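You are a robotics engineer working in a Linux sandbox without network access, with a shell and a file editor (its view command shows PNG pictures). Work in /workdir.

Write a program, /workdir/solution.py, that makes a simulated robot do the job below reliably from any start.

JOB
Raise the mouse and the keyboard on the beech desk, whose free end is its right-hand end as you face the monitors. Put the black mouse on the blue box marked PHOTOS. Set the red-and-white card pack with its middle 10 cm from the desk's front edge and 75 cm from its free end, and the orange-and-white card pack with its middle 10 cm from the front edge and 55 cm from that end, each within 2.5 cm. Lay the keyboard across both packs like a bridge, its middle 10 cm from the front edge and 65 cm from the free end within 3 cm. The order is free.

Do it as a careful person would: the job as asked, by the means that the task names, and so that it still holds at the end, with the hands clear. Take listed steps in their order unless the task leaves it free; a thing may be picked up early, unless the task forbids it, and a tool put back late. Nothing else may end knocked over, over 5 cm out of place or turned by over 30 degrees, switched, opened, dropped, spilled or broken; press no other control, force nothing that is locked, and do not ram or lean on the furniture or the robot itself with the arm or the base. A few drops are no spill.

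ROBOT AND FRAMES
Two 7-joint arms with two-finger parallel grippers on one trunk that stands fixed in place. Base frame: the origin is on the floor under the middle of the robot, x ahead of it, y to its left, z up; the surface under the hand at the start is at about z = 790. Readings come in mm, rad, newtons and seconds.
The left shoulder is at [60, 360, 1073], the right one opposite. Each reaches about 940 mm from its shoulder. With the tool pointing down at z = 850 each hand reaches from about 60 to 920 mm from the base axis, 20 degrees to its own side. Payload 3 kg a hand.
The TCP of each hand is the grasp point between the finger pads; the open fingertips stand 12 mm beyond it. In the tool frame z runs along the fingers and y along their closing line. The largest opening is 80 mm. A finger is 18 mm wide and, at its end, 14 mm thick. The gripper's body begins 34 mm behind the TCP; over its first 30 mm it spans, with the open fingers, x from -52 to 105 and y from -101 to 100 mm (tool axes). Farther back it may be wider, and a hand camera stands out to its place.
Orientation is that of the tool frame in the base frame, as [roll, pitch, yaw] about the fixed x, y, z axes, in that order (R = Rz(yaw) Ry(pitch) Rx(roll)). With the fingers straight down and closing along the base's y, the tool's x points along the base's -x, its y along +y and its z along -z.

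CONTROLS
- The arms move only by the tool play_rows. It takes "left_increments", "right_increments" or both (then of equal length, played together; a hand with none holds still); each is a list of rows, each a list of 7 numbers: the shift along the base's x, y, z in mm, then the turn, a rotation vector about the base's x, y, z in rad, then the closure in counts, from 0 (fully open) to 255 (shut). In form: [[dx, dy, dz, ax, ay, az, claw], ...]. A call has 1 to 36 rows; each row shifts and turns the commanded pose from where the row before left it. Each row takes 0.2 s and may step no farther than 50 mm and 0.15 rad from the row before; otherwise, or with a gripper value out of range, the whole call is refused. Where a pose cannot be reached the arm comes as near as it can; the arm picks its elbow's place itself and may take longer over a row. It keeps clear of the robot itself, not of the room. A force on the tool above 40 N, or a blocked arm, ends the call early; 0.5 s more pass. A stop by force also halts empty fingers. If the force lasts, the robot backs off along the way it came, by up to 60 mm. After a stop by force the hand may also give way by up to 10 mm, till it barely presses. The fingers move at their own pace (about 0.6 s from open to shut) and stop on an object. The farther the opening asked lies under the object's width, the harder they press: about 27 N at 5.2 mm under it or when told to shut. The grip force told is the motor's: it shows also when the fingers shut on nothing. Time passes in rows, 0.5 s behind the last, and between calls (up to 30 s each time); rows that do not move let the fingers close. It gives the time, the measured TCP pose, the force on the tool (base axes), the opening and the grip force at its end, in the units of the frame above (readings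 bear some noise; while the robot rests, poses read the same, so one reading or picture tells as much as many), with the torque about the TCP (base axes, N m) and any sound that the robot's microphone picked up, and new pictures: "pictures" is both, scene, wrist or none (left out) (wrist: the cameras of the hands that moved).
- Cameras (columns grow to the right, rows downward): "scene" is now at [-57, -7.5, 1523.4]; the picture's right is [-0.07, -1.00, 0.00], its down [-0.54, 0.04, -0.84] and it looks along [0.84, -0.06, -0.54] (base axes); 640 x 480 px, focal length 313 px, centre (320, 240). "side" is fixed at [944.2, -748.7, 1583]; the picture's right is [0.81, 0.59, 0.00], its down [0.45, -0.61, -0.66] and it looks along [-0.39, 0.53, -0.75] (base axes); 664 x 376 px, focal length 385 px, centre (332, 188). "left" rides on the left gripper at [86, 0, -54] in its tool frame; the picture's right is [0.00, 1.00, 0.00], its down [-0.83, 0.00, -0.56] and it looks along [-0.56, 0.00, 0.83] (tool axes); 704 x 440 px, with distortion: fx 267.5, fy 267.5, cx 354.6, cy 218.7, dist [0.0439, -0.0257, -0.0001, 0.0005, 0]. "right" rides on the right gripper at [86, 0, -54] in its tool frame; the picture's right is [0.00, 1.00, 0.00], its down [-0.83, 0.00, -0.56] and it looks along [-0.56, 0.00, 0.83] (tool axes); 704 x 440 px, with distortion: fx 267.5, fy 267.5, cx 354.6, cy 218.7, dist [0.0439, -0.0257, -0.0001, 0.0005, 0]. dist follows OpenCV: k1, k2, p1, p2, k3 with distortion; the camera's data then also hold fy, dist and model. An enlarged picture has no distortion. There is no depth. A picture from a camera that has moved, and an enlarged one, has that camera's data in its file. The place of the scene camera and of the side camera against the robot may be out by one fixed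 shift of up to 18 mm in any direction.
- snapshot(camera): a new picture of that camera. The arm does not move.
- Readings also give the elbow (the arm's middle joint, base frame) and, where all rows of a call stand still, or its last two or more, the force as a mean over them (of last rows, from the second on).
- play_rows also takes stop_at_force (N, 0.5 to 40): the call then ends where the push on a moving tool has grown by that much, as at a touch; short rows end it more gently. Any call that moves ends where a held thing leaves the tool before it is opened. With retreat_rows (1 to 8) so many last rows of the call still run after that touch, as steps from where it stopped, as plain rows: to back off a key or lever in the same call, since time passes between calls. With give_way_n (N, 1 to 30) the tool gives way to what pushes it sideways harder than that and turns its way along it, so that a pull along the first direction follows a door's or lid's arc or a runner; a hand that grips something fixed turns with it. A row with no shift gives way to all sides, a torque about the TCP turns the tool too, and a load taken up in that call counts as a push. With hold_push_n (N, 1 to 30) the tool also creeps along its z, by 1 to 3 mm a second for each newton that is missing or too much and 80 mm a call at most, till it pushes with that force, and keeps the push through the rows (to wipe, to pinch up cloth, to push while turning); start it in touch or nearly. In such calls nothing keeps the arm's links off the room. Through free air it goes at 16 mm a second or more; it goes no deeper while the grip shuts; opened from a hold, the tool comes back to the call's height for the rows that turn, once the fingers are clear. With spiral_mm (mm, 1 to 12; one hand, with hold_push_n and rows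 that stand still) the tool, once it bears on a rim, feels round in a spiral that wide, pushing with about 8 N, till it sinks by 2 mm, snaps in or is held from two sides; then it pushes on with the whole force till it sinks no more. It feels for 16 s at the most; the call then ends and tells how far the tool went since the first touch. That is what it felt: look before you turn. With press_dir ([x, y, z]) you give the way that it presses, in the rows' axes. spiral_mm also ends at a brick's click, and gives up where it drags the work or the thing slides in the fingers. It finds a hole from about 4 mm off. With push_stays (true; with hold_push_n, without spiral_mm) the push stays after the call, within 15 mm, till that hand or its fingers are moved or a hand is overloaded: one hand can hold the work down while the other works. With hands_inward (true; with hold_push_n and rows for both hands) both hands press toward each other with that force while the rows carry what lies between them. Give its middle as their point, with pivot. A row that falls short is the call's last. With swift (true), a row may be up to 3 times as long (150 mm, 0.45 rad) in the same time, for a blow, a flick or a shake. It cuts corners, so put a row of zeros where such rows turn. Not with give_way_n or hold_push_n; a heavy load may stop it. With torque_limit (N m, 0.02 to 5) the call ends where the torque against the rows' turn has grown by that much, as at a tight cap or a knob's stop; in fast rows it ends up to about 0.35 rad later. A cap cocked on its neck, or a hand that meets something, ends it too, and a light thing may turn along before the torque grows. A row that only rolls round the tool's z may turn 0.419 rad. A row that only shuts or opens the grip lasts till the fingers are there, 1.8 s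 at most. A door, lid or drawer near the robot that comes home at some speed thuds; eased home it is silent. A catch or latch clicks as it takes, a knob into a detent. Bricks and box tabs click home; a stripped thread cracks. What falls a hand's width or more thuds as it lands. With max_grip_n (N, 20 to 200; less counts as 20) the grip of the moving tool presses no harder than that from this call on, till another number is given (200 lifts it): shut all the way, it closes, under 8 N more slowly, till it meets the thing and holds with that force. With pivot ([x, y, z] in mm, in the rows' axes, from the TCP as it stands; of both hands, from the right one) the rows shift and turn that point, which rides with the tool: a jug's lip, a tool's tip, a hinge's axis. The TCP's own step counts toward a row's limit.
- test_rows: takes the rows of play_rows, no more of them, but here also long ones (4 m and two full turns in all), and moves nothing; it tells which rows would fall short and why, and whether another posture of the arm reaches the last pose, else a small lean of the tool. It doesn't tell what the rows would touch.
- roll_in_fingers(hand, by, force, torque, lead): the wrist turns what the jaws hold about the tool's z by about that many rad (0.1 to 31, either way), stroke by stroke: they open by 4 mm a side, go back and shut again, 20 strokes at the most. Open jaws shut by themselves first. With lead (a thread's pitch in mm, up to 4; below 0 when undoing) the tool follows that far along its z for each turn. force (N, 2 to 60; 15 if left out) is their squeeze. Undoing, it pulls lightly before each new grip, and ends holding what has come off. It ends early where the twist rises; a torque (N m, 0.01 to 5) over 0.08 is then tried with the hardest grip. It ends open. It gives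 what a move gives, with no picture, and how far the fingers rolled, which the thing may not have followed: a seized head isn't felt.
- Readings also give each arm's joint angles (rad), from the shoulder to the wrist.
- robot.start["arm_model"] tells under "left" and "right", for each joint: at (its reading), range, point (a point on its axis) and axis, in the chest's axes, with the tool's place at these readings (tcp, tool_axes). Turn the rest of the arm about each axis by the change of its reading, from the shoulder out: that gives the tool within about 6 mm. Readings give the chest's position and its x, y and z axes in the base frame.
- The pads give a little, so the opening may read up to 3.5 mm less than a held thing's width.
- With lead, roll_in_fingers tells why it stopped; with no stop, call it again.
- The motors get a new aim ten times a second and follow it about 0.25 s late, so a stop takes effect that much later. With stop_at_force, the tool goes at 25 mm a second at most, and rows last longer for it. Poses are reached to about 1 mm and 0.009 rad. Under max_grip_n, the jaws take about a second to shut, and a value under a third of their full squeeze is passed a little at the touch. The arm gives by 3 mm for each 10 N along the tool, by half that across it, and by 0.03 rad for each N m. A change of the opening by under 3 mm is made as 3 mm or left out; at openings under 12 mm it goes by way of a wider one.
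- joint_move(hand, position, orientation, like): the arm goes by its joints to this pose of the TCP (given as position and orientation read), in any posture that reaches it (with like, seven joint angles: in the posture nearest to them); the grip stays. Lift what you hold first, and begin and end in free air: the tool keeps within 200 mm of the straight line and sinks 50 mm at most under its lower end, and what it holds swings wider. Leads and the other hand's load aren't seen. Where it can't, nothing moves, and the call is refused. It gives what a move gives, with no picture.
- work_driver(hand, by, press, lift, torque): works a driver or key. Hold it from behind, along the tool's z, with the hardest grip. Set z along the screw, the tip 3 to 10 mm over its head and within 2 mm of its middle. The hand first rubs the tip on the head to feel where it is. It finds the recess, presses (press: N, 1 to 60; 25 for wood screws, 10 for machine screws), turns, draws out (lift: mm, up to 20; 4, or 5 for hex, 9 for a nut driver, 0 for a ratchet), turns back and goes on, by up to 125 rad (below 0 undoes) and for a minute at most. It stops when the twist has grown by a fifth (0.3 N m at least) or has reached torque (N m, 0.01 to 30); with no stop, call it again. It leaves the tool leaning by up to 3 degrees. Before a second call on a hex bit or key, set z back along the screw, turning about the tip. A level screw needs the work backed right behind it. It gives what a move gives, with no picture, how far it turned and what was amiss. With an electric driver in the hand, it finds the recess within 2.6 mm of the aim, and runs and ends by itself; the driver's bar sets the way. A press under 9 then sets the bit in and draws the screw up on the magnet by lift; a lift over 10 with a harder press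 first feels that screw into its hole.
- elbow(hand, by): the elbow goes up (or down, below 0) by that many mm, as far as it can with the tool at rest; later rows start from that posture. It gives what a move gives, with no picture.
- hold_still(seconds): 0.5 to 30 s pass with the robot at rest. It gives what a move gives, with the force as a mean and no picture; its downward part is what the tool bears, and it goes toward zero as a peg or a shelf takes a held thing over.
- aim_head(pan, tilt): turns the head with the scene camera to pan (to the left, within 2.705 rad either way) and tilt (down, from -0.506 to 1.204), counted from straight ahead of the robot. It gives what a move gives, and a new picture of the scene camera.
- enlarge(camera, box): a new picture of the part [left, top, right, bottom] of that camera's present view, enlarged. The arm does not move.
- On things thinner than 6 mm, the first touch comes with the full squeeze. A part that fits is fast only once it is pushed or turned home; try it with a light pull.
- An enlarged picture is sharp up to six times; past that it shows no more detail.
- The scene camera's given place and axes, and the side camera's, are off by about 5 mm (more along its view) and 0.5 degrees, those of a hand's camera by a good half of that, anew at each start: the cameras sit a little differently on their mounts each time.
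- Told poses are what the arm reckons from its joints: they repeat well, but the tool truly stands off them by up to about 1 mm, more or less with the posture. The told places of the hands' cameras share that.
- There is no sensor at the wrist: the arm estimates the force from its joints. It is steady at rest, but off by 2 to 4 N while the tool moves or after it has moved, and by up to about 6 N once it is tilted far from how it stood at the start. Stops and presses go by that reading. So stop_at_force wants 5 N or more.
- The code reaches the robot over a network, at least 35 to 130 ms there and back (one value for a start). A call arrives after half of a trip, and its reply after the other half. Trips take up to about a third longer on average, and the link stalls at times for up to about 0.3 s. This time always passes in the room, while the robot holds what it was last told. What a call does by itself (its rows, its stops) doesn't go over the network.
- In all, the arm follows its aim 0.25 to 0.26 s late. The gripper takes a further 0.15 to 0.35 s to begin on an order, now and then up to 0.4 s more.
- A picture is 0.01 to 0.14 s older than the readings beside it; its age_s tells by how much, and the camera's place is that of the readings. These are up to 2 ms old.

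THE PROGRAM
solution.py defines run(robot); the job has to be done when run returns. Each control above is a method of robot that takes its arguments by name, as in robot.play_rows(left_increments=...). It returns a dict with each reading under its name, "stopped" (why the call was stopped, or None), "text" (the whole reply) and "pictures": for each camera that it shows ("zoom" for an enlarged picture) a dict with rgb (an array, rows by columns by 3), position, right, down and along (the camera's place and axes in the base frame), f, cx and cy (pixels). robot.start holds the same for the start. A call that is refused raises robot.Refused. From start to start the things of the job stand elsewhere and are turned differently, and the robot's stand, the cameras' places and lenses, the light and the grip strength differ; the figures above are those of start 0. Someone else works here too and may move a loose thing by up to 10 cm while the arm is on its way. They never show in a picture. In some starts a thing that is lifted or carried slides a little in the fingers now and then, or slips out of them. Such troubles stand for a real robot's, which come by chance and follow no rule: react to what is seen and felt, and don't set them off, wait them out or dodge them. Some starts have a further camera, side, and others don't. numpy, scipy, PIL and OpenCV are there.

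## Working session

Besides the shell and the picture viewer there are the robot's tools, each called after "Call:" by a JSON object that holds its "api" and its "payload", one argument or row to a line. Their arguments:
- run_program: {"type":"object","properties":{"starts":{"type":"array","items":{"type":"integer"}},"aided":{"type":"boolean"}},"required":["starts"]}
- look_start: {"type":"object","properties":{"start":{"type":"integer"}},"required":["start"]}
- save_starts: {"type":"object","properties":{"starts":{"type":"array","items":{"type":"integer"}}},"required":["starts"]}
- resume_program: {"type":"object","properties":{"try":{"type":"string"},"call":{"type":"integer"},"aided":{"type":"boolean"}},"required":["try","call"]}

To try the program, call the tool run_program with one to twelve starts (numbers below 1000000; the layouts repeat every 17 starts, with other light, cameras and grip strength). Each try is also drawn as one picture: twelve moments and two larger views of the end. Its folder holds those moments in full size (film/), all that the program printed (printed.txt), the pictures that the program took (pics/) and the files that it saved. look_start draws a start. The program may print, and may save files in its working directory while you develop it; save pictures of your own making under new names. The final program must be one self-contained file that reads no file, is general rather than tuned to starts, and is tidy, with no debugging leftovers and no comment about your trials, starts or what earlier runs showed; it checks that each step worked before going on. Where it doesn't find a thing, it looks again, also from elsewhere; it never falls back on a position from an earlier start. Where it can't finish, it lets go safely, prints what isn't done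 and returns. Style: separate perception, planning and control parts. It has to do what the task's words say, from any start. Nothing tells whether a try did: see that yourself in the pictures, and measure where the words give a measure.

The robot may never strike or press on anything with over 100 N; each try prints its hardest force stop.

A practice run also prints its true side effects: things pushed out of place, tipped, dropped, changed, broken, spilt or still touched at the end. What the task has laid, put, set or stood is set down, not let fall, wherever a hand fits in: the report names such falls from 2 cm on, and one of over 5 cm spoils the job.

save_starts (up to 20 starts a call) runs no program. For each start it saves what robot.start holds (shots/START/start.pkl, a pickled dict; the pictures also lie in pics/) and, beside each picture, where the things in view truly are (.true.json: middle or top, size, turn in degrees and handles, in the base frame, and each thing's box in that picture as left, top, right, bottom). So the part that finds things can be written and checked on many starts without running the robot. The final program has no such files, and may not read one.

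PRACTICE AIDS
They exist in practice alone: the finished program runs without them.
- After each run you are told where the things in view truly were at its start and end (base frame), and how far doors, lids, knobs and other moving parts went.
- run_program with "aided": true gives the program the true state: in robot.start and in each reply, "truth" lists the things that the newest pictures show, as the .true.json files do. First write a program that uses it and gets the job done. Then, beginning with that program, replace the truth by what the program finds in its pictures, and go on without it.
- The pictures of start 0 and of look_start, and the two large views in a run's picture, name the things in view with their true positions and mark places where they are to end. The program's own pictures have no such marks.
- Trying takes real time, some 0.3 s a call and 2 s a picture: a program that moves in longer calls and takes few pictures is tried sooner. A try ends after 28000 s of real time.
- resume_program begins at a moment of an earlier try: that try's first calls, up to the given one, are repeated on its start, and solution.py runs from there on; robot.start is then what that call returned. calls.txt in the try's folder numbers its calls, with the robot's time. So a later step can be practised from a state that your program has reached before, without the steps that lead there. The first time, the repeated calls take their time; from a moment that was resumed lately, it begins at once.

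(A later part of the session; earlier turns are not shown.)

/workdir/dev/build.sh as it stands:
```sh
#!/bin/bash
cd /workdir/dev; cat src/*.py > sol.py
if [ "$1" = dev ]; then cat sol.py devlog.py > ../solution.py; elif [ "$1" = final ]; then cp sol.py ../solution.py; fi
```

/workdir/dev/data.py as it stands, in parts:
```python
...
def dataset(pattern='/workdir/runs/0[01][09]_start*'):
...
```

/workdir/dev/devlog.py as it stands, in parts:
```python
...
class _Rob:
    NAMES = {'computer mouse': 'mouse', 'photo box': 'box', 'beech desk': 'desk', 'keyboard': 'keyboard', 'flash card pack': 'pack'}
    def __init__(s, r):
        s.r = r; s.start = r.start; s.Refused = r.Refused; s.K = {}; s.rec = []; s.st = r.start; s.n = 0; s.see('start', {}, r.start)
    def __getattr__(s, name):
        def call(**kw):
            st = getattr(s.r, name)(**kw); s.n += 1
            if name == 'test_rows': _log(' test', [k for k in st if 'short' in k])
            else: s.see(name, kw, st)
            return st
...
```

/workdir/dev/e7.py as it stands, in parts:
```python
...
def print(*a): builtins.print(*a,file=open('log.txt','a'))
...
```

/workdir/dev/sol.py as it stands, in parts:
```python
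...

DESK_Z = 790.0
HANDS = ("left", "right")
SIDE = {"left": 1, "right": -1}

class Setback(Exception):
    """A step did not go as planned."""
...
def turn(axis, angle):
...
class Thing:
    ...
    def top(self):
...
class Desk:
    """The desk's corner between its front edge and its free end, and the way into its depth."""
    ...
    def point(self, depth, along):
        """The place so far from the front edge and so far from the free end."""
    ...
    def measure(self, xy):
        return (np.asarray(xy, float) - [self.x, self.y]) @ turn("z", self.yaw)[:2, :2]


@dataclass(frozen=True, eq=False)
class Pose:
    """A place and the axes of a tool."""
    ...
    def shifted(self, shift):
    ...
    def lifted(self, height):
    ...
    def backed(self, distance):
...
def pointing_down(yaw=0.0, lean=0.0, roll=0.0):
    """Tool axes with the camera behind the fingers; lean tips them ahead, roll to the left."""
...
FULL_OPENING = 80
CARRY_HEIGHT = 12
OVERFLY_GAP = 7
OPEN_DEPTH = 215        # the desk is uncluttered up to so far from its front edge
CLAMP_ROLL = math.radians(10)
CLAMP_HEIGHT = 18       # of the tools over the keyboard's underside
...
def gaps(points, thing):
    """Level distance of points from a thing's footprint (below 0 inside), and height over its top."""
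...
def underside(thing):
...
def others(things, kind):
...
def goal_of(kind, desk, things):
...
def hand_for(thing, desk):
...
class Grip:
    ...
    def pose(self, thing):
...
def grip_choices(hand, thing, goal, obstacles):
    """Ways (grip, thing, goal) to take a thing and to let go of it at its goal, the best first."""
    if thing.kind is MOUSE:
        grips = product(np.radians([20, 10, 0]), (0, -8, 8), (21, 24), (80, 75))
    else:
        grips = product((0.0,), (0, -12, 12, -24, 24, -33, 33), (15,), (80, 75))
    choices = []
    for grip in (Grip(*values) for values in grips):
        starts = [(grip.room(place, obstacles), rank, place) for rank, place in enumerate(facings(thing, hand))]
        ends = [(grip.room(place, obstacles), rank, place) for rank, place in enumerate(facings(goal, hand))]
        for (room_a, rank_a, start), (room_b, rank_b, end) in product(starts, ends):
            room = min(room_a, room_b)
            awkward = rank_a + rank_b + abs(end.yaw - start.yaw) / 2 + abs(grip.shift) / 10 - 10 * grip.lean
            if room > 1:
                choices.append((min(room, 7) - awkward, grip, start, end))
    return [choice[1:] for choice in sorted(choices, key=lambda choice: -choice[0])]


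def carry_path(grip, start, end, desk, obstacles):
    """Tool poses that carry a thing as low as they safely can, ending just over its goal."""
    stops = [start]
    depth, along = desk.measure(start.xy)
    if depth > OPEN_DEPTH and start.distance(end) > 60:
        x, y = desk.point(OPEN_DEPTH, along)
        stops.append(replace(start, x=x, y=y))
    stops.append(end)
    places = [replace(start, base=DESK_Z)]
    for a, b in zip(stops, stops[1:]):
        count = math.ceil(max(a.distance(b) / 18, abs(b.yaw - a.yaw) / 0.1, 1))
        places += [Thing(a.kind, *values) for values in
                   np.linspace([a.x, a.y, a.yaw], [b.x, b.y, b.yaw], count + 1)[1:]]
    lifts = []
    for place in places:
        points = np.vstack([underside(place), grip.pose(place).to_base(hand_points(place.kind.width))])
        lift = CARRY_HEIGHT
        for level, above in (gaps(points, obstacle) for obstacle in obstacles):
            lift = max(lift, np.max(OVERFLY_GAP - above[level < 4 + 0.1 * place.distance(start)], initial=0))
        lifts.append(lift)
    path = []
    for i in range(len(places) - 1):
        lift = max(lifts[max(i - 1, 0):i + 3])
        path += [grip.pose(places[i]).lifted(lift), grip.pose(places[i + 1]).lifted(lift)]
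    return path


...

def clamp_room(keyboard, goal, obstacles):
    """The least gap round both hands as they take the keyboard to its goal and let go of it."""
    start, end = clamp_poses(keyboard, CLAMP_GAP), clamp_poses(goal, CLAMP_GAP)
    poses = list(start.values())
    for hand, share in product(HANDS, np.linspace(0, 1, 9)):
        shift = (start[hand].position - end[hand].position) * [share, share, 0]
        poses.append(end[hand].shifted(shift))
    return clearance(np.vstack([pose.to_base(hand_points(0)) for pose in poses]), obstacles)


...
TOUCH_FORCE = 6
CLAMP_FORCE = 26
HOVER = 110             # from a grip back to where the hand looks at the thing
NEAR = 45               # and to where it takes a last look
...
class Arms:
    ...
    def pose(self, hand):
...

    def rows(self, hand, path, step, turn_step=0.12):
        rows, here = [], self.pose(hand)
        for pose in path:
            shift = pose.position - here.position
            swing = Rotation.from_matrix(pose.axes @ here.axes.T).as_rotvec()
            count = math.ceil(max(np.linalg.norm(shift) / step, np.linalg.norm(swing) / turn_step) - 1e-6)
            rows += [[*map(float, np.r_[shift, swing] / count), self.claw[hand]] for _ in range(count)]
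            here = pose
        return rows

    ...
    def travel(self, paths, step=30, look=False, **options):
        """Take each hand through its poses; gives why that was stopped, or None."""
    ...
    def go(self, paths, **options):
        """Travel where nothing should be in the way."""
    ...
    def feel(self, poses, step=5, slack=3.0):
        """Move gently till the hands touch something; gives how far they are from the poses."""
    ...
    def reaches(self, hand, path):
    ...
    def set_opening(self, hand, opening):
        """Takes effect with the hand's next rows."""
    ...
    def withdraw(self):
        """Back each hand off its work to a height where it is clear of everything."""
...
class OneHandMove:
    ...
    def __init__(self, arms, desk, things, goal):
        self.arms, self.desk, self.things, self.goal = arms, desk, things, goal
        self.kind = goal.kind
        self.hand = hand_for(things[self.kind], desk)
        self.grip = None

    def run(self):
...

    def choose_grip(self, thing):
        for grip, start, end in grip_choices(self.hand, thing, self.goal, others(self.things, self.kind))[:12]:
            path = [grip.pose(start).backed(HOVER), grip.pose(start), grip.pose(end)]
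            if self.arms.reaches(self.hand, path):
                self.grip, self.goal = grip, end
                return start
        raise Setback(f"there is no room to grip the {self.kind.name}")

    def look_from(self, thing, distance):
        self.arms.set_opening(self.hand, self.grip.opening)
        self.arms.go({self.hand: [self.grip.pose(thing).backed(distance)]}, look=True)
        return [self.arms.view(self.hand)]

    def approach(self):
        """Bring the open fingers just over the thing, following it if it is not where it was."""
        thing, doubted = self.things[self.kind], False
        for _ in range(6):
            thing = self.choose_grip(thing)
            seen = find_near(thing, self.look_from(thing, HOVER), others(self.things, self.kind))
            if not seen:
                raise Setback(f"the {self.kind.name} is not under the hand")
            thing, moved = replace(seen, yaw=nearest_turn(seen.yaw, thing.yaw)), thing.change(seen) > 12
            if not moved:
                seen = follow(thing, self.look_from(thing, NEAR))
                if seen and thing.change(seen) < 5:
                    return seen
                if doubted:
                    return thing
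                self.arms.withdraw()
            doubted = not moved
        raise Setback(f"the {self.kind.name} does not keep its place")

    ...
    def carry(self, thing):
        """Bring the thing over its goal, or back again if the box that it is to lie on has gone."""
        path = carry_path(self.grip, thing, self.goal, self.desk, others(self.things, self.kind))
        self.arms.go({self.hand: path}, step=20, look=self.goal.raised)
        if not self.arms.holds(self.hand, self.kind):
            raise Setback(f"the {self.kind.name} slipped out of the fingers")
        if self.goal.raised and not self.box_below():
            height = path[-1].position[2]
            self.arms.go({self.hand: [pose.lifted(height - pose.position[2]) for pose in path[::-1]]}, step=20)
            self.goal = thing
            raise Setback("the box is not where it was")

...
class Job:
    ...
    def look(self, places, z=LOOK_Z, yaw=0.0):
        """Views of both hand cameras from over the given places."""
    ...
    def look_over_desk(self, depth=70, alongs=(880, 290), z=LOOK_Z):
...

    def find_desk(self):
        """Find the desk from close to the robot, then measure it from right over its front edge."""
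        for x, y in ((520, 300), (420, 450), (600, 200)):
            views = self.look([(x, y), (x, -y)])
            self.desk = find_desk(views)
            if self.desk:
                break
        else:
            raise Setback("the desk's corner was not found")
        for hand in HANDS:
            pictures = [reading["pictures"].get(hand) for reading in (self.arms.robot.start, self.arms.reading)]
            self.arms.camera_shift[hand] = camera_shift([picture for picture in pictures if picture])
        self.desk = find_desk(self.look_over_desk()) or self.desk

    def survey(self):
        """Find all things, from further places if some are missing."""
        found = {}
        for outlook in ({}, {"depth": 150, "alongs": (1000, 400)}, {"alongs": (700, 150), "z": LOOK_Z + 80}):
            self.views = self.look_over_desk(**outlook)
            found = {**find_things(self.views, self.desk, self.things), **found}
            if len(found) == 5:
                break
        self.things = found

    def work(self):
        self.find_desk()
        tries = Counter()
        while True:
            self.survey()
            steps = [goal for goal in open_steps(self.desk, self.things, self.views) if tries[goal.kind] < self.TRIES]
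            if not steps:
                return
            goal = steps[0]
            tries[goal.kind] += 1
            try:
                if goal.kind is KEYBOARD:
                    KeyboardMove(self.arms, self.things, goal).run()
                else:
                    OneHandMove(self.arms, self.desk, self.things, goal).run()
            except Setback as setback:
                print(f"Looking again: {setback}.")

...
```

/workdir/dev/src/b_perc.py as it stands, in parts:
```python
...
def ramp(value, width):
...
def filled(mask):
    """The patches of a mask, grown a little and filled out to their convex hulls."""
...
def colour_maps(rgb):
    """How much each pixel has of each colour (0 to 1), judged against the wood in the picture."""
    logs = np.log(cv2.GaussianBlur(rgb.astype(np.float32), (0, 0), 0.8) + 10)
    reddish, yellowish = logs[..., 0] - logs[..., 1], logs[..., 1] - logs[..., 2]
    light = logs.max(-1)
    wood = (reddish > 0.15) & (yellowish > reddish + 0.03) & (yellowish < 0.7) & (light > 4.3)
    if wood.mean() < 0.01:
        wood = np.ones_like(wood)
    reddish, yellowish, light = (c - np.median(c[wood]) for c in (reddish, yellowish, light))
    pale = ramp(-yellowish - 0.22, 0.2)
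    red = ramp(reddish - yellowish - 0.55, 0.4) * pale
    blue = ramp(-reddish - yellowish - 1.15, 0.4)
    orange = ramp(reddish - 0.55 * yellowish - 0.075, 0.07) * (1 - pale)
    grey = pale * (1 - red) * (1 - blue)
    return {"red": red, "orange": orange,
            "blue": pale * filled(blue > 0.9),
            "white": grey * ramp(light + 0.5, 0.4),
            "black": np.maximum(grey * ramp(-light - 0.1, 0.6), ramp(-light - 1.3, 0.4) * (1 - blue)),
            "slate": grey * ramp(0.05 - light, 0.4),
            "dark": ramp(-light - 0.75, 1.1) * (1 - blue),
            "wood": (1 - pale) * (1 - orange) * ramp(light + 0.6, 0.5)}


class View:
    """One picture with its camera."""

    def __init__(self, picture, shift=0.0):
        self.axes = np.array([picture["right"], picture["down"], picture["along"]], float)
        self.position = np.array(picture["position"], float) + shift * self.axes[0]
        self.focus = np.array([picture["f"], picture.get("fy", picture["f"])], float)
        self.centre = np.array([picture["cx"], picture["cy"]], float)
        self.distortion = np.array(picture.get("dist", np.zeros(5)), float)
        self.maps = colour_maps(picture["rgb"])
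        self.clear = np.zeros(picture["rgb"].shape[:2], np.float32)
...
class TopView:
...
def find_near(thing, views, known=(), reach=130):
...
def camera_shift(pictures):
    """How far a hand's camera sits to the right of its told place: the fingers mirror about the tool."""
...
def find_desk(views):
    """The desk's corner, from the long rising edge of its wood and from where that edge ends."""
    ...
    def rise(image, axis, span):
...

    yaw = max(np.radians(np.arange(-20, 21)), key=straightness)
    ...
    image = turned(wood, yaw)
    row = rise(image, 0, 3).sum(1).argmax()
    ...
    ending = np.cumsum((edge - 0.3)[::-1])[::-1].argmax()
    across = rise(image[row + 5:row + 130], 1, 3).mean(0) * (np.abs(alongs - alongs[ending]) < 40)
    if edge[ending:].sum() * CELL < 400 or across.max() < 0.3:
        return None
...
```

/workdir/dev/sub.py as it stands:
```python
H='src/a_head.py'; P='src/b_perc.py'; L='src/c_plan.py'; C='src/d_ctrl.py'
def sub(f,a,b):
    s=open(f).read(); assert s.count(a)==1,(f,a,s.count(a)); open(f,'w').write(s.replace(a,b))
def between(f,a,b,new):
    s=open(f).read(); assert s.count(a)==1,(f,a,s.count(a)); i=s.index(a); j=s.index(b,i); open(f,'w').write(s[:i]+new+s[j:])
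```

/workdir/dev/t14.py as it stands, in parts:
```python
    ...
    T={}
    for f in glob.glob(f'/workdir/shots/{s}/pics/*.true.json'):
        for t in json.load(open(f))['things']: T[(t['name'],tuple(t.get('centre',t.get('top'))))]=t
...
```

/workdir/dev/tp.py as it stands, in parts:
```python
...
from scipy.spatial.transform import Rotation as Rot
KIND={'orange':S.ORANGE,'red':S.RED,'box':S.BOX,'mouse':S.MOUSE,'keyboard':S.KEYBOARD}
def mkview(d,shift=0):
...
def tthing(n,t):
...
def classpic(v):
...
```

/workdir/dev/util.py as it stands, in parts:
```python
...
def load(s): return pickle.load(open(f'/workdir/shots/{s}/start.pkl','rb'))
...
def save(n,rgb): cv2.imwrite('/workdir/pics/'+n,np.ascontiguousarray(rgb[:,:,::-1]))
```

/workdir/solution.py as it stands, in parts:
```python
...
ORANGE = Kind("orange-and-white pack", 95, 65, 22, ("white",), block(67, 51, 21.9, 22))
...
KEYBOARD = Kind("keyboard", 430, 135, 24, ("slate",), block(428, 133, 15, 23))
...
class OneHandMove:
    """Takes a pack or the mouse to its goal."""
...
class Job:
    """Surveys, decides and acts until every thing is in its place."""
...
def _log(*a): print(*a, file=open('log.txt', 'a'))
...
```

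```bash
cd /workdir/dev && cat > t15.py <<'E'
from tp import *
rng=np.random.default_rng(0); res={}
for s in range(17):
    T={}
    for f in glob.glob(f'/workdir/shots/{s}/pics/*.true.json'):
        for t in json.load(open(f))['things']: T[(t['name'],tuple(t.get('centre',t.get('top'))))]=t
    d=[t for t in T.values() if t['name']=='beech desk'][0]['top']; desk=S.Desk(d[0]-350,d[1]-830,0); th={}
    for t in T.values():
        n={'computer mouse':'mouse','photo box':'box','keyboard':'keyboard','flash card pack':'pack'}.get(t['name'])
        if n=='pack': n='red' if desk.measure(t['centre'][:2])[1]>650 else 'orange'
        if n: th[KIND[n]]=tthing(n,t)
    for k in (S.ORANGE,S.RED,S.MOUSE):
        for _ in range(25):
            a=rng.uniform(0,6.283); r=rng.uniform(40,100); t=S.replace(th[k],x=th[k].x+r*np.cos(a),y=th[k].y+r*np.sin(a)); ob=S.others(th,k)
            gap=min(S.gaps(S.underside(t),o)[0].min() for o in ob)
            if gap<0 or desk.measure(t.xy)[0]<33: continue
            ok=bool(S.grip_choices(S.hand_for(t,desk),t,S.goal_of(k,desk,th),ob)); res.setdefault(k.name,[]).append((gap,ok))
for k,v in res.items():
    v=np.array(v); print(k,len(v),[ '%d: %.1f%%'%(g,100*(1-v[v[:,0]>=g,1].mean())) for g in(0,5,10,15,20)])
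E
python t15.py; ls /workdir/runs/013_start119/pics | head -8; python - <<'E'
import cv2,numpy as np,glob
d='/workdir/runs/013_start119/pics/'
L=sorted(glob.glob(d+'*_left.png'))[2]; R=sorted(glob.glob(d+'*_right.png'))[2]
cv2.imwrite('/workdir/pics/m.png',np.hstack([cv2.imread(L),cv2.imread(R)]))
E
```

```text
orange-and-white pack 298 ['0: 4.0%', '5: 3.6%', '10: 3.4%', '15: 2.8%', '20: 1.7%']
red-and-white pack 360 ['0: 0.0%', '5: 0.0%', '10: 0.0%', '15: 0.0%', '20: 0.0%']
mouse 295 ['0: 7.8%', '5: 6.7%', '10: 4.5%', '15: 2.0%', '20: 0.0%']
000_left.json
000_left.png
000_right.json
000_right.png
000_scene.json
000_scene.png
000_side.json
000_side.png
```

View /workdir/pics/m.png

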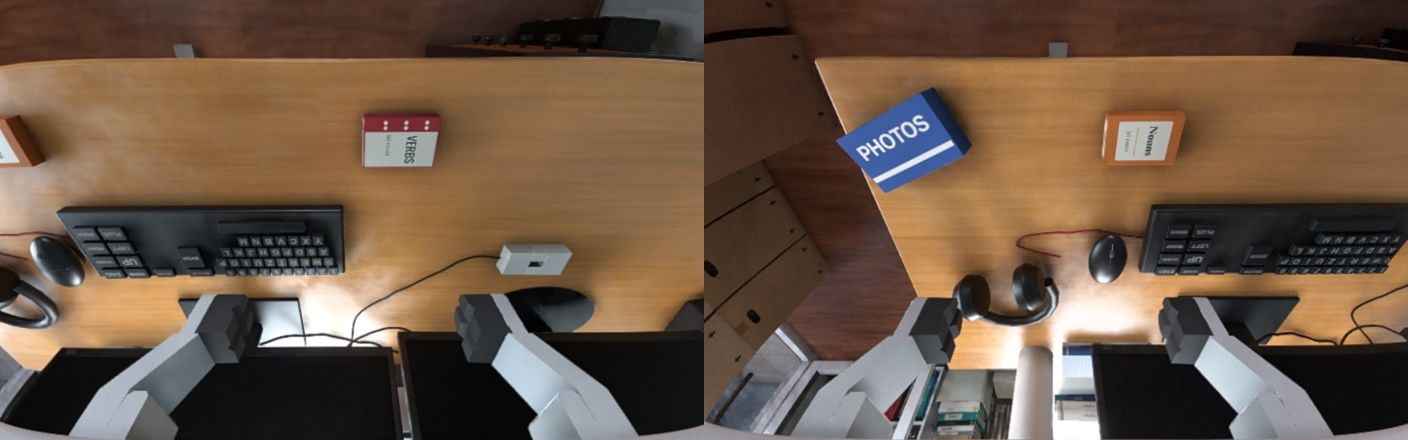

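```bash
cd /workdir/dev && grep -h "grip_choices" /workdir/runs/013_start*/log.txt | grep -v "'15.00'" | cut -c1-110; grep -h "clamp_room" /workdir/runs/013_start12[0246]/log.txt | tr -d '\n' | sed 's/   clamp_room//g' | cut -c1-900; echo; grep -h "mouse.*sup" /workdir/runs/013_start*/log.txt | awk '{print $(NF>0?0:0)}' | grep -o "sup [0-9.]*" | sort | uniq -c | sort -k3 | tr '\n' ' '; python t11.py '/workdir/runs/013_start*' | grep -v "box at set-down 0\.\|held"
```

```text
   grip_choices 72 (['0.35', '0.00', '24.00', '80.00'], -11, 95, 'room 8.0')
   grip_choices 72 (['0.35', '0.00', '24.00', '75.00'], -12, 96, 'room 5.5')
   grip_choices 72 (['0.35', '0.00', '24.00', '75.00'], -4, 115, 'room 5.4')
   grip_choices 36 (['0.35', '0.00', '24.00', '75.00'], -12, 0, 'room 5.5')
   grip_choices 36 (['0.35', '0.00', '24.00', '80.00'], -1, 2, 'room 8.0')
   grip_choices 72 (['0.35', '0.00', '24.00', '75.00'], -10, 88, 'room 5.5')
   grip_choices 72 (['0.35', '0.00', '24.00', '75.00'], -10, -49, 'room 5.5')
   grip_choices 72 (['0.35', '0.00', '24.00', '75.00'], -10, 93, 'room 5.4')
   grip_choices 36 (['0.35', '0.00', '24.00', '75.00'], -11, 0, 'room 5.5')
   grip_choices 36 (['0.35', '0.00', '24.00', '80.00'], -1, 16, 'room 8.0')
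   grip_choices 36 (['0.35', '0.00', '24.00', '75.00'], -10, 70, 'room 5.3')
   grip_choices 72 (['0.35', '8.00', '24.00', '80.00'], -12, 89, 'room 7.2')
   grip_choices 36 (['0.35', '0.00', '24.00', '75.00'], -12, 76, 'room 5.5')
   grip_choices 72 (['0.35', '0.00', '24.00', '75.00'], -11, 97, 'room 5.2')
 -22.1 -3.6 -22.1 -3.1 -22.1 -3.1 -22.1 113.4 17.9 39.8 -2.3 39.7 -3.7 40.2 -3.3 39.9 -2.9 40.5 37.0 22.7 -20.0 -4.3 -19.5 -3.3 -20.2 -2.9 -18.7 110.3 17.9 22.5 0.5 23.0 -0.1 22.7 0.7 24.4 25.9 18.3

      1 sup 0.02       6 sup 0.03       8 sup 0.04       7 sup 0.05       5 sup 0.06       8 sup 0.07      11 sup 0.08       3 sup 0.09       3 sup 0.10       6 sup 0.11       4 sup 0.12       2 sup 0.13       7 sup 0.14       3 sup 0.15       1 sup 0.16       1 sup 0.17       1 sup 0.19       8 sup 0.20       4 sup 0.21       4 sup 0.22       5 sup 0.23       6 sup 0.24      10 sup 0.25       4 sup 0.26       3 sup 0.29       2 sup 0.30       1 sup 0.32       4 sup 0.35       8 sup 0.36       2 sup 0.37      11 sup 0.38       8 sup 0.39       2 sup 0.40       4 sup 0.41       4 sup 0.42       1 sup 0.43       2 sup 0.45       5 sup 0.46       8 sup 0.47       1 sup 0.48       4 sup 0.49       3 sup 0.50       1 sup 0.51       1 sup 0.53       1 sup 0.55       1 sup 0.56       1 sup 0.58       5 sup 0.59       3 sup 0.60       5 sup 0.61       4 sup 0.62       3 sup 0.63       5 sup 0.64       3 sup 0.65       1 sup 0.66       1 sup 0.67       1 sup 0.68       5 sup 0.70       2 sup 0.72       1 sup 0.73       4 sup 0.75       3 sup 0.76       4 sup 0.77       1 sup 0.78       3 sup 0.79       4 sup 0.80       2 sup 0.81       1 sup 0.83       1 sup 0.84       2 sup 0.86       2 sup 0.87       2 sup 0.88       8 sup 0.89       4 sup 0.90       4 sup 0.91       6 sup 0.92       9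 sup 0.93       9 sup 0.94       2 sup 0.95       4 sup 0.96       2 sup 0.97       2 sup 0.98       5 sup 0.99       3 sup 1.00 weak 013_start119 8 red near 0.02 [nan nan]Traceback (most recent call last):
  File "/workdir/dev/t11.py", line 27, in <module>
    k=S.find_desk(V()); rows.setdefault('desk%d'%i,[]).append([k.x-K['desk']['top'][0]+350,k.y-K['desk']['top'][1]+830,np.degrees(k.yaw),1,0,1,0])
                                                               ^^^
AttributeError: 'NoneType' object has no attribute 'x'
```

```bash
cd /workdir/dev && for d in /workdir/runs/013_start*; do echo -n "$(basename $d): "; grep "find_desk\|camera_shift" $d/log.txt | sed 's/ *find_desk//; s/ *camera_shift/ cs/' | tr '\n' '|'; echo; done; sed -n 1,12p /workdir/runs/013_start128/log.txt | cut -c1-170
```

```text
013_start117:  506.5 -610.0 -0.0 true [ 510. -610.]| cs -2.3| cs -1.1| 509.5 -613.0 -0.0 true [ 510. -610.]|
013_start118:  507.0 -560.2 0.2 true [ 510. -560.]| cs 0.2| cs 1.4| 510.0 -560.2 0.2 true [ 510. -560.]|
013_start119:  556.6 -608.1 0.2 true [ 560. -610.]| cs 0.7| cs -0.5| 564.1 -611.0 0.2 true [ 560. -610.]|
013_start120:  502.7 -665.8 -0.2 true [ 510. -660.]| cs 1.8| cs 2.1| 505.7 -662.8 -0.2 true [ 510. -660.]|
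013_start121:  553.0 -661.0 -0.0 true [ 560. -660.]| cs -3.6| cs 0.5| 560.5 -661.0 -0.0 true [ 560. -660.]|
013_start122:  506.5 -562.0 -0.0 true [ 510. -560.]| cs 0.2| cs 0.7| 506.0 -560.8 -0.2 true [ 510. -560.]|
013_start123:  497.5 -661.0 -0.0 true [ 510. -660.]| cs 0.2| cs 0.9| 505.0 -661.0 -0.0 true [ 510. -660.]|
013_start124:  510.4 -561.5 0.4 true [ 510. -560.]| cs 0.7| cs 0.5| 511.5 -560.2 0.2 true [ 510. -560.]|
013_start125:  506.0 -560.8 -0.2 true [ 510. -560.]| cs 1.2| cs -0.5| 509.0 -560.8 -0.2 true [ 510. -560.]|
013_start126:  551.5 -667.0 -0.0 true [ 560. -660.]| cs -0.0| cs -0.0| 553.7 -665.9 -0.2 true [ 560. -660.]|
013_start127:  511.1 -660.4 0.4 true [ 510. -660.]| cs 3.0| cs -0.2| 514.1 -663.4 0.4 true [ 510. -660.]|
013_start128:  497.5 -667.0 -0.0 true [ 510. -660.]| cs -0.0| cs 4.3| 502.7 -662.8 -0.2 true [ 510. -660.]|
#0 start t=0.0 [] 
#1 play_rows t=2.0 l n7 [ 519.7  300.  1099.8] w80 F[-0.8, -1.2, -1.7] r n7 [ 520.  -300.1 1099.7] w80 F[1.1, -0.1, -1.0] ['pictures'] 
#2 play_rows t=4.6 l n7 [ 420.2  449.9 1099.6] w80 F[-1.1, -1.7, 0.0] r n7 [ 419.7 -450.3 1099.2] w80 F[0.7, 0.8, -0.9] ['pictures'] 
   find_desk 497.5 -667.0 -0.0 true [ 510. -660.]
   camera_shift -0.0
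   camera_shift 4.3
#3 play_rows t=7.9 l n10 [ 567.4  212.7 1100.7] w80 F[-1.8, -0.4, -0.1] r n10 [ 567.1 -376.2 1100.7] w80 F[0.7, -0.8, -0.6] ['pictures'] 
   find_desk 502.7 -662.8 -0.2 true [ 510. -660.]
#4 play_rows t=9.2 l n1 [ 575.7  217.3 1098.9] w80 F[-1.9, -1.1, -0.8] r n1 [ 573.8 -373.1 1099.2] w80 F[0.9, -0.4, -0.8] ['pictures'] 
   fit_outline keyboard(782.2 -9.5 90 z790) err(-2.8 -0.5 -0.1) sup 0.95 sc [0.93, 0.72, 0.67]
   fit_outline keyboard(781.8 -97.2 90 z790) err(-3.2 -88.2 -0.4) sup 0.12 sc 
   fit_outline keyboard(782.4 77.0 90 z790) err(-2.6 86.0 -0.2) sup 0.01 sc 
```

```bash
cd /workdir/dev && cat > t16.py <<'E'
from tp import *
import inspect
src=inspect.getsource(S.find_desk).replace("    if edge[ending:]","    dbg.update(locals())\n    if edge[ending:]"); S.dbg={}; exec(src,S.__dict__)
D=dataset(sys.argv[1])
for run in sorted({d['run'] for d in D}):
    out=[]
    for i in(1,2):
        dd=[d for d in D if d['run']==run and d['i']==i and d['cam']!='scene']; vs=[mkview(d) for d in dd]; k=S.find_desk(vs); g=S.dbg; K=dd[0]['K']
        out.append('len %.0f across %.2f end %.0f row %.0f'%(g['edge'][g['ending']:].sum()*3,g['across'].max(),g['alongs'][g['ending']]-K['desk']['top'][1]+830,g['depths'][g['row']]-K['desk']['top'][0]+350))
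        if k is None: save('m.png',np.vstack([np.hstack([vs[1].rgb,classpic(vs[1])]),np.hstack([vs[0].rgb,classpic(vs[0])])]))
    print(run,' | '.join(out))
E
python t16.py '/workdir/runs/01[123]_start*'
```

```text
011_start1 len 1231 across 0.82 end 15 row -0 | len 1186 across 0.88 end 12 row 2
011_start6 len 1129 across 0.73 end 8 row -6 | len 1083 across 0.70 end 8 row -4
012_start100 len 1208 across 0.90 end 1 row -5 | len 1125 across 0.34 end 37 row -2
012_start101 len 1127 across 0.74 end 11 row -2 | len 1096 across 0.65 end 11 row 1
012_start102 len 1176 across 0.41 end 7 row -8 | len 1142 across 0.51 end 4 row -2
012_start107 len 1115 across 0.82 end 5 row -4 | len 1062 across 0.84 end 5 row -0
012_start113 len 1133 across 0.79 end 5 row -2 | len 1086 across 0.77 end 5 row -0
012_start116 len 1141 across 0.74 end 5 row -4 | len 1076 across 0.80 end 5 row 2
013_start117 len 1173 across 0.31 end 7 row -4 | len 1116 across 0.54 end 7 row -0
013_start118 len 1147 across 0.66 end 5 row -5 | len 1086 across 0.68 end 5 row -2
013_start119 len 1152 across 0.45 end 10 row -6 | len 1173 across 0.51 end 7 row 2
013_start120 len 1247 across 0.42 end 3 row -5 | len 1181 across 0.83 end 3 row -2
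013_start121 len 1199 across 0.39 end 6 row -7 | len 1183 across 0.77 end 3 row 0
013_start122 len 1146 across 0.86 end 5 row -4 | len 1101 across 0.95 end 8 row -2
013_start123 len 1228 across 0.22 end 6 row -6 | len 1167 across 0.42 end 6 row -12
013_start124 len 1143 across 0.89 end 2 row -4 | len 1081 across 0.89 end 5 row -0
013_start125 len 1132 across 0.83 end 8 row -2 | len 1117 across 0.86 end 8 row 1
013_start126 len 1136 across 0.72 end 3 row -8 | len 1179 across 0.86 end 6 row -4
013_start127 len 1236 across 0.53 end 3 row -4 | len 1178 across 0.81 end 0 row -0
013_start128 len 1233 across 0.20 end -3 row -6 | len 1158 across 0.55 end 3 row -12
```

View /workdir/pics/m.png

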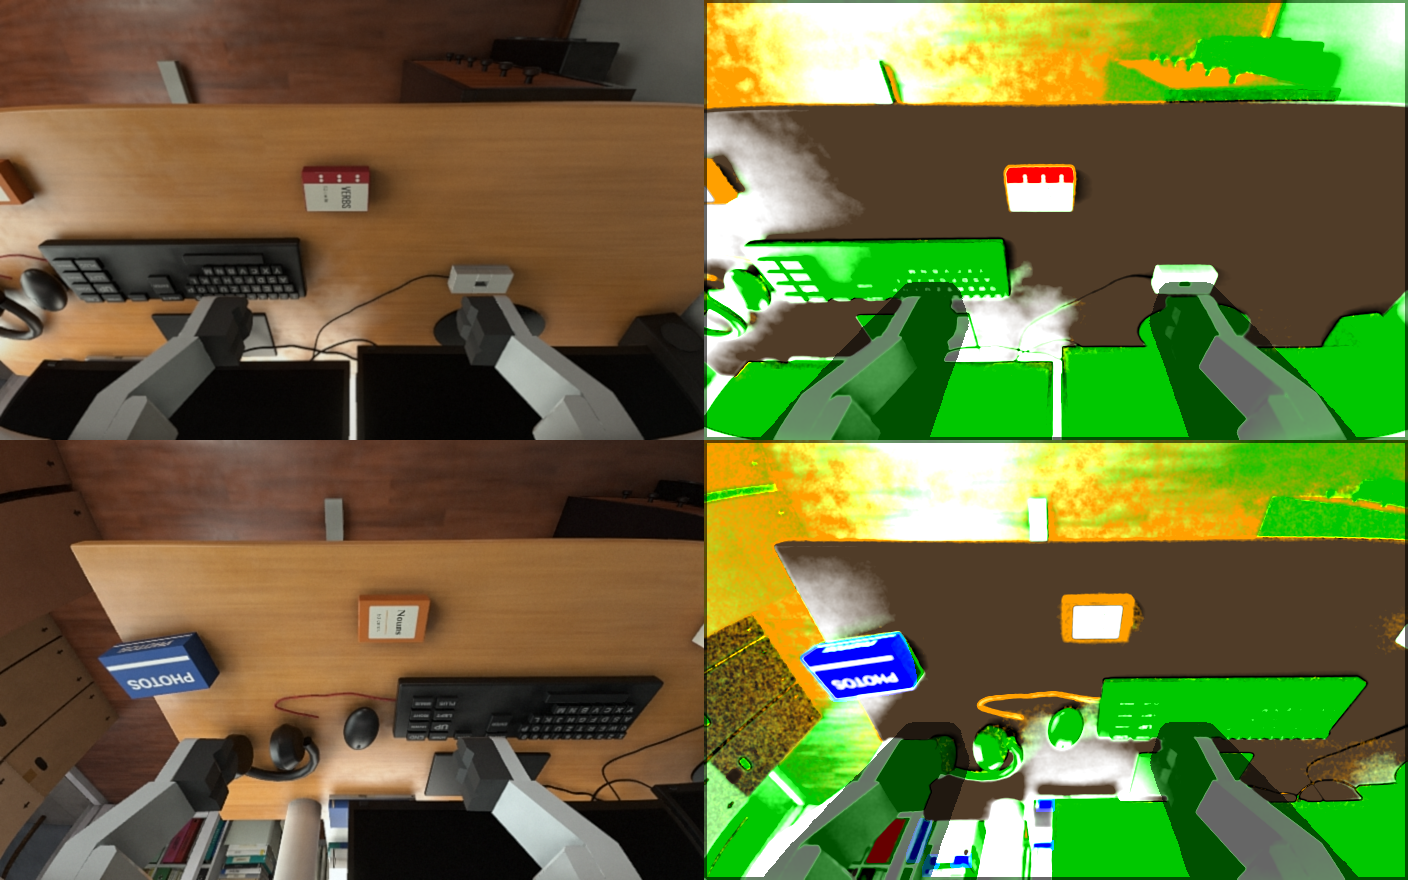

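```bash
cd /workdir/dev && python - <<'E'
from sub import *
sub(P,'''            "wood": (1 - pale) * (1 - orange) * ramp(light + 0.6, 0.5)}''','''            "wood": np.maximum((1 - pale) * ramp(light + 0.6, 0.5), ramp(light - 0.05, 0.15)) * (1 - orange)}''')
sub(P,'''    across = rise(image[row + 5:row + 130], 1, 3).mean(0) * (np.abs(alongs - alongs[ending]) < 40)
''','''    steps = np.sort(rise(image[row + 5:row + 130], 1, 3), 0)
    across = steps[len(steps) // 2:].mean(0) * (np.abs(alongs - alongs[ending]) < 40)
''')
E
./build.sh; python t16.py '/workdir/runs/01[0123]_start*'; python - <<'E'
import sys; sys.path.insert(0,'/workdir/dev')
from tp import *
D=dataset('/workdir/runs/013_start*'); ims=[]
for run in sorted({d['run'] for d in D}):
    d=[d for d in D if d['run']==run and d['i']==1 and d['cam']=='right'][0]; v=mkview(d)
    ims.append(np.hstack([v.rgb[40:300,:260],np.dstack([v.maps['wood'][40:300,:260]*255]*3).astype(np.uint8)]))
save('m.png',np.vstack([np.hstack(ims[i:i+3]) for i in(0,3,6,9)]))
E
```

```text
010_start1 len 1242 across 0.97 end 12 row 1 | len 441 across 0.81 end 0 row 2
010_start10 len 1143 across 0.93 end 8 row -0 | len 459 across 0.71 end 2 row 2
010_start5 len 1111 across 0.82 end 5 row -5 | len 406 across 0.75 end 17 row 2
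010_start6 len 1122 across 0.78 end 8 row -6 | len 464 across 0.74 end 11 row 6Traceback (most recent call last):
  File "/workdir/dev/t16.py", line 10, in <module>
    if k is None: save('m.png',np.vstack([np.hstack([vs[1].rgb,classpic(vs[1])]),np.hstack([vs[0].rgb,classpic(vs[0])])]))
                                                     ~~^^^
IndexError: list index out of range
```

View /workdir/pics/m.png

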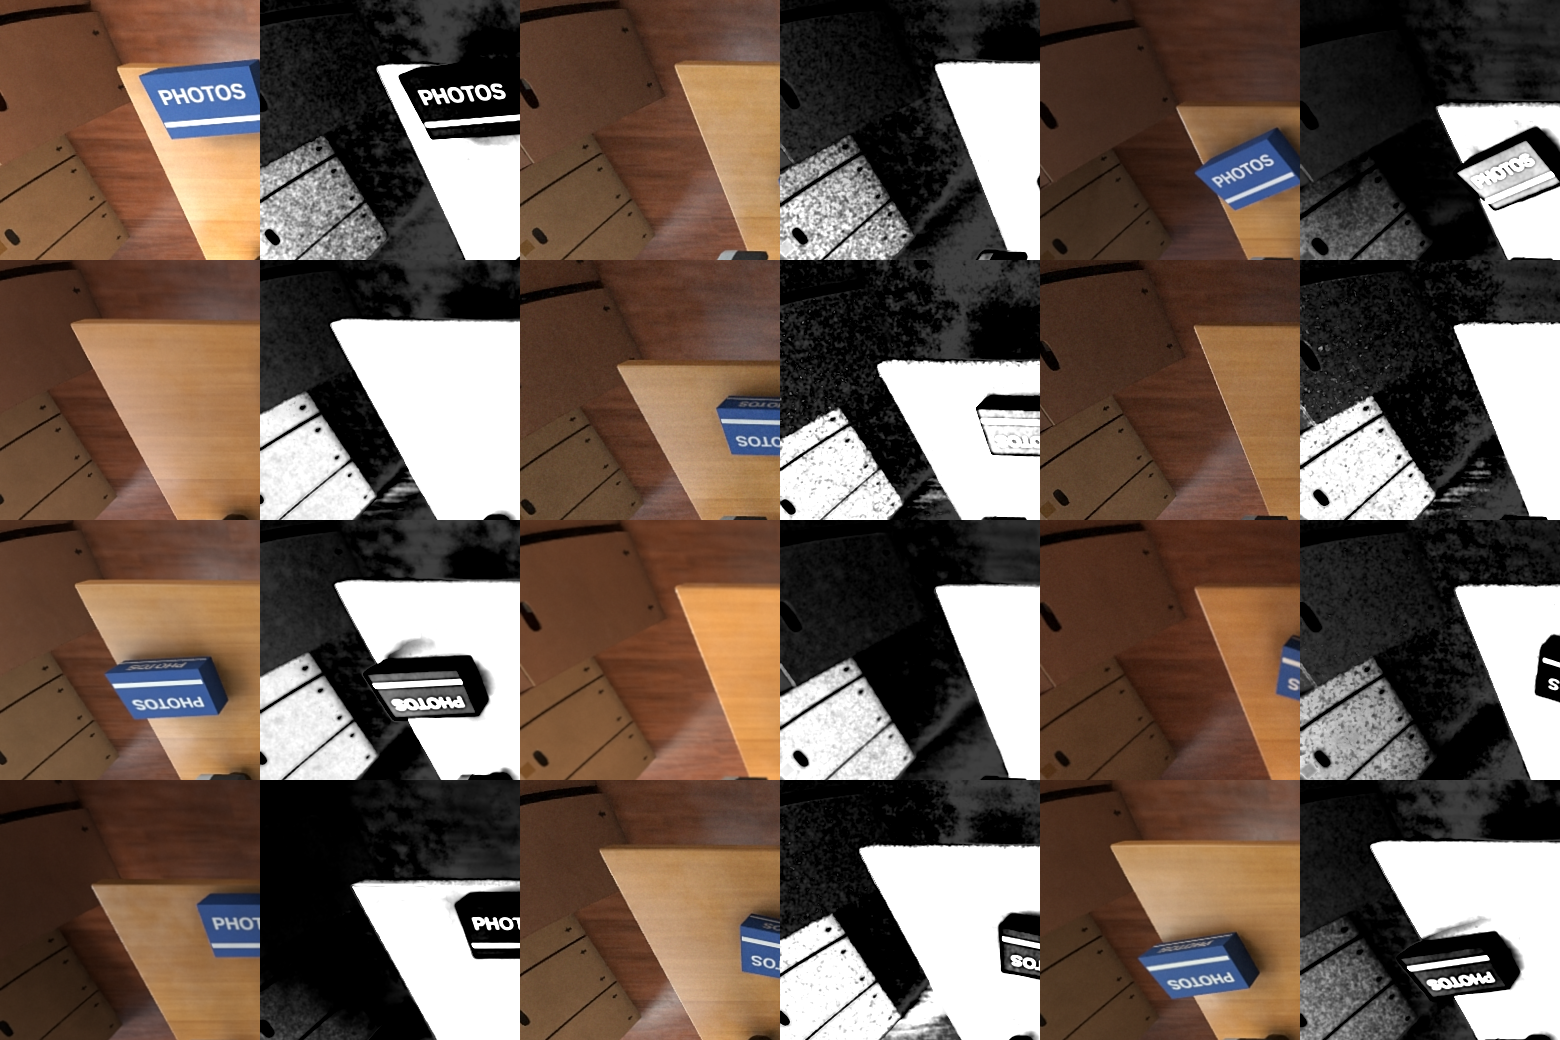

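```bash
cd /workdir/dev && python - <<'E'
from sub import *
between(P,'''    return {"red": red, "orange": orange,''','''

class View:''','''    box = pale * filled(blue > 0.9)
    glare = ramp(light - 0.05, 0.15) * (1 - box)
    return {"red": red, "orange": orange, "blue": box,
            "white": grey * ramp(light + 0.5, 0.4),
            "black": np.maximum(grey * ramp(-light - 0.1, 0.6), ramp(-light - 1.3, 0.4) * (1 - blue)),
            "slate": grey * ramp(0.05 - light, 0.4),
            "dark": ramp(-light - 0.75, 1.1) * (1 - blue),
            "wood": np.maximum((1 - pale) * ramp(light + 0.6, 0.5), glare) * (1 - orange)}
''')
# ---- planning: where to slide a hemmed-in thing
sub(L,'''            if room > 1:
''','''            if room > LEAST_ROOM:
''')
sub(L,'''CARRY_HEIGHT = 12
''','''LEAST_ROOM = 2.5
CARRY_HEIGHT = 12
''')
sub(L,'''def carry_path(''','''def roomier_place(thing, desk, obstacles):
    """Where a hemmed-in thing has the most room after a short straight slide, or None."""
    def room(place):
        return min(gaps(underside(place), obstacle)[0].min() for obstacle in obstacles)

    def slid(way, distance):
        return replace(thing, x=thing.x + distance * math.cos(way), y=thing.y + distance * math.sin(way))

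    deepest = max(desk.measure(thing.xy)[0], OPEN_DEPTH)
    places = [slid(way, SLIDE) for way in np.radians(np.arange(0, 360, 15))
              if all(room(slid(way, part * SLIDE)) >= min(room(thing), 5) for part in (0.25, 0.5, 1))
              and 50 < desk.measure(slid(way, SLIDE).xy)[0] < deepest]
    return max(places, key=room, default=None)


def carry_path(''')
sub(L,'''OVERFLY_GAP = 7
''','''OVERFLY_GAP = 7
SLIDE = 40
''')
# ---- control
sub(C,'''CLAMP_FORCE = 26
''','''SLIDE_FORCE = 8
CLAMP_FORCE = 26
''')
between(C,'''    def choose_grip(''','''    def look_from''','''    def choose_grip(self, thing):
        """Settles how to hold the thing; gives it as the hand will face it, or None for lack of room."""
        choices = grip_choices(self.hand, thing, self.goal, self.obstacles)
        for grip, start, end in choices[:12]:
            if self.arms.reaches(self.hand, [grip.pose(start).backed(HOVER), grip.pose(start), grip.pose(end)]):
                self.grip, self.goal = grip, end
                return start
        if choices:
            raise Setback(f"the {self.kind.name} is out of reach")
        return None

    def slide_clear(self, thing):
        """Slide a hemmed-in thing away from its neighbours with the fingertips on its top."""
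        place = roomier_place(thing, self.desk, self.obstacles)
        if not place:
            raise Setback(f"there is no room to grip the {self.kind.name}")
        tips = Pose(np.r_[thing.xy, thing.top + FINGERTIP], pointing_down(self.desk.yaw))
        self.arms.set_opening(self.hand, 0)
        self.arms.go({self.hand: [tips.lifted(HOVER), tips.lifted(NEAR / 2)]})
        if not 1 < self.arms.feel({self.hand: tips.lifted(-8)}, step=4, slack=14) < 14:
            raise Setback(f"the fingertips did not find the top of the {self.kind.name}")
        end = self.arms.pose(self.hand).shifted(np.r_[place.xy - thing.xy, 0])
        self.arms.travel({self.hand: [end]}, step=3, hold_push_n=SLIDE_FORCE)
        self.arms.withdraw()
        return place

''')
sub(C,'''            thing = self.choose_grip(thing)
            seen = find_near(thing, self.look_from(thing, HOVER), others(self.things, self.kind))
''','''            faced = self.choose_grip(thing)
            if not faced:
                thing = self.slide_clear(thing)
                continue
            thing = faced
            seen = find_near(thing, self.look_from(thing, HOVER), self.obstacles)
''')
sub(C,'''        self.grip = None
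''','''        self.obstacles = others(things, self.kind)
        self.grip = None
''')
sub(C,'self.desk, others(self.things, self.kind))\n        self.arms.go','self.desk, self.obstacles)\n        self.arms.go')
sub(H,'''DESK_Z = 790.0
''','''DESK_Z = 790.0
FINGERTIP = 12          # beyond the tool's place
''')
between(C,'''    def find_desk(self):''','''    def survey(self):''','''    def measure_desk(self):
        """Measure the desk's corner from one place after another, till two measures agree."""
        views = self.look([(520, 300), (520, -300)])
        self.arms.calibrate_cameras()
        measures = [find_desk(views)]
        for depth, along, x, y in ((70, 290, 420, 450), (20, 180, 600, 200), (120, 380, 350, 250), (70, 90, 550, 550)):
            self.desk = measures[-1] or self.desk
            views = self.look_over_desk(depth, (880, along)) if self.desk else self.look([(x, y), (x, -y)])
            desk = find_desk(views)
            if desk and any(earlier and desk.agrees(earlier) for earlier in measures):
                self.desk = desk
                return
            measures.append(desk)
        self.desk = None
        raise Setback("the desk's corner was not found")

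''')
sub(C,'self.find_desk()','self.measure_desk()')
sub(C,'''    def rows(self, hand''','''    def calibrate_cameras(self):
        """Compare the newest pictures with those of the start; the open fingers are the same in both."""
        for hand in HANDS:
            pictures = [reading["pictures"].get(hand) for reading in (self.robot.start, self.reading)]
            self.camera_shift[hand] = camera_shift([picture for picture in pictures if picture])

    def rows(self, hand''')
sub(H,'''        return (np.asarray(xy, float) - [self.x, self.y]) @ turn("z", self.yaw)[:2, :2]
''','''        return (np.asarray(xy, float) - [self.x, self.y]) @ turn("z", self.yaw)[:2, :2]

    def agrees(self, other):
        return all(np.linalg.norm(self.point(0, along) - other.point(0, along)) < 16 for along in (0, 750))
''')
E
./build.sh; python t16.py '/workdir/runs/01[123]_start*' | cut -c1-100; python t15.py
```

```text
011_start1 len 1236 across 0.97 end 12 row -0 | len 1188 across 0.95 end 12 row 2
011_start6 len 1133 across 0.83 end 8 row -6 | len 1085 across 0.96 end 8 row -4
012_start100 len 1210 across 0.95 end 1 row -5 | len 1126 across 0.92 end 37 row -2
012_start101 len 1140 across 0.84 end 8 row -2 | len 1099 across 0.90 end 11 row 1
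012_start102 len 1185 across 0.83 end 4 row -8 | len 1144 across 0.94 end 1 row -2
012_start107 len 1114 across 0.91 end 5 row -4 | len 1063 across 0.97 end 5 row -0
012_start113 len 1131 across 0.88 end 5 row -2 | len 1087 across 0.95 end 5 row -0
012_start116 len 1149 across 0.86 end 5 row -4 | len 1078 across 0.94 end 2 row 2
013_start117 len 1141 across 0.94 end 7 row -4 | len 1116 across 0.92 end 7 row -0
013_start118 len 1148 across 0.84 end 5 row -5 | len 1086 across 0.94 end 5 row -2
013_start119 len 1160 across 0.92 end 7 row -6 | len 1177 across 0.95 end 7 row 2
013_start120 len 1252 across 0.98 end 3 row -5 | len 1182 across 0.98 end 3 row -2
013_start121 len 1190 across 0.93 end 6 row -7 | len 1185 across 0.95 end 3 row 0
013_start122 len 1150 across 0.97 end 5 row -4 | len 1102 across 0.98 end 8 row -2
013_start123 len 1227 across 0.87 end 6 row -6 | len 1158 across 0.77 end 6 row -12
013_start124 len 1145 across 0.97 end 2 row -4 | len 1081 across 0.96 end 5 row -0
013_start125 len 1140 across 0.92 end 8 row -2 | len 1120 across 0.96 end 8 row 1
013_start126 len 1164 across 0.94 end 0 row -8 | len 1193 across 0.97 end 3 row -4
013_start127 len 1242 across 0.97 end 3 row -4 | len 1179 across 0.98 end 0 row -0
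013_start128 len 1238 across 0.90 end -3 row -6 | len 1138 across 0.81 end 0 row -12
orange-and-white pack 298 ['0: 4.0%', '5: 3.6%', '10: 3.4%', '15: 2.8%', '20: 1.7%']
red-and-white pack 360 ['0: 0.0%', '5: 0.0%', '10: 0.0%', '15: 0.0%', '20: 0.0%']
mouse 295 ['0: 8.8%', '5: 7.7%', '10: 5.6%', '15: 3.1%', '20: 0.0%']
```

```bash
cd /workdir/dev && python - <<'E'
from sub import *
between(C,'''    def measure_desk(self):''','''    def survey(self):''','''    def measure_desk(self):
        """Find the desk from close to the robot, then measure it from over its edge till two measures agree."""
        for x, y in ((520, 300), (420, 450), (600, 200)):
            self.desk = find_desk(self.look([(x, y), (x, -y)]))
            if self.desk:
                break
        else:
            raise Setback("the desk's corner was not found")
        self.arms.calibrate_cameras()
        measures = [self.desk]
        for depth, along in ((70, 290), (20, 180), (120, 380), (70, 90)):
            desk = find_desk(self.look_over_desk(depth, (880, along)))
            if desk:
                self.desk = desk
                if any(desk.agrees(earlier) for earlier in measures):
                    return
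                measures.append(desk)
        raise Setback("the measures of the desk's corner do not agree")

''')
E
cat > stage1.py <<'E'

# ---- dev staging: the robot itself lays the orange pack beside the keyboard before the job ----
_work = Job.work
def _staged(self):
    g = globals(); self.measure_desk(); self.survey()
    o, k = self.things[ORANGE], self.things[KEYBOARD]
    mv = OneHandMove(self.arms, self.desk, self.things, goal_of(ORANGE, self.desk, self.things))
    x, y = self.desk.point(self.desk.measure(k.xy)[0] - 67.5 - 32.5 - 7, 485)
    keep = g['roomier_place']; g['roomier_place'] = lambda *a: replace(o, x=x, y=y)
    _log('STAGE target', x, y); mv.slide_clear(o); g['roomier_place'] = keep; _log('STAGE done')
    _work(self)
Job.work = _staged
E
./build.sh dev; cat stage1.py >> ../solution.py
```

```text
(no output)
```

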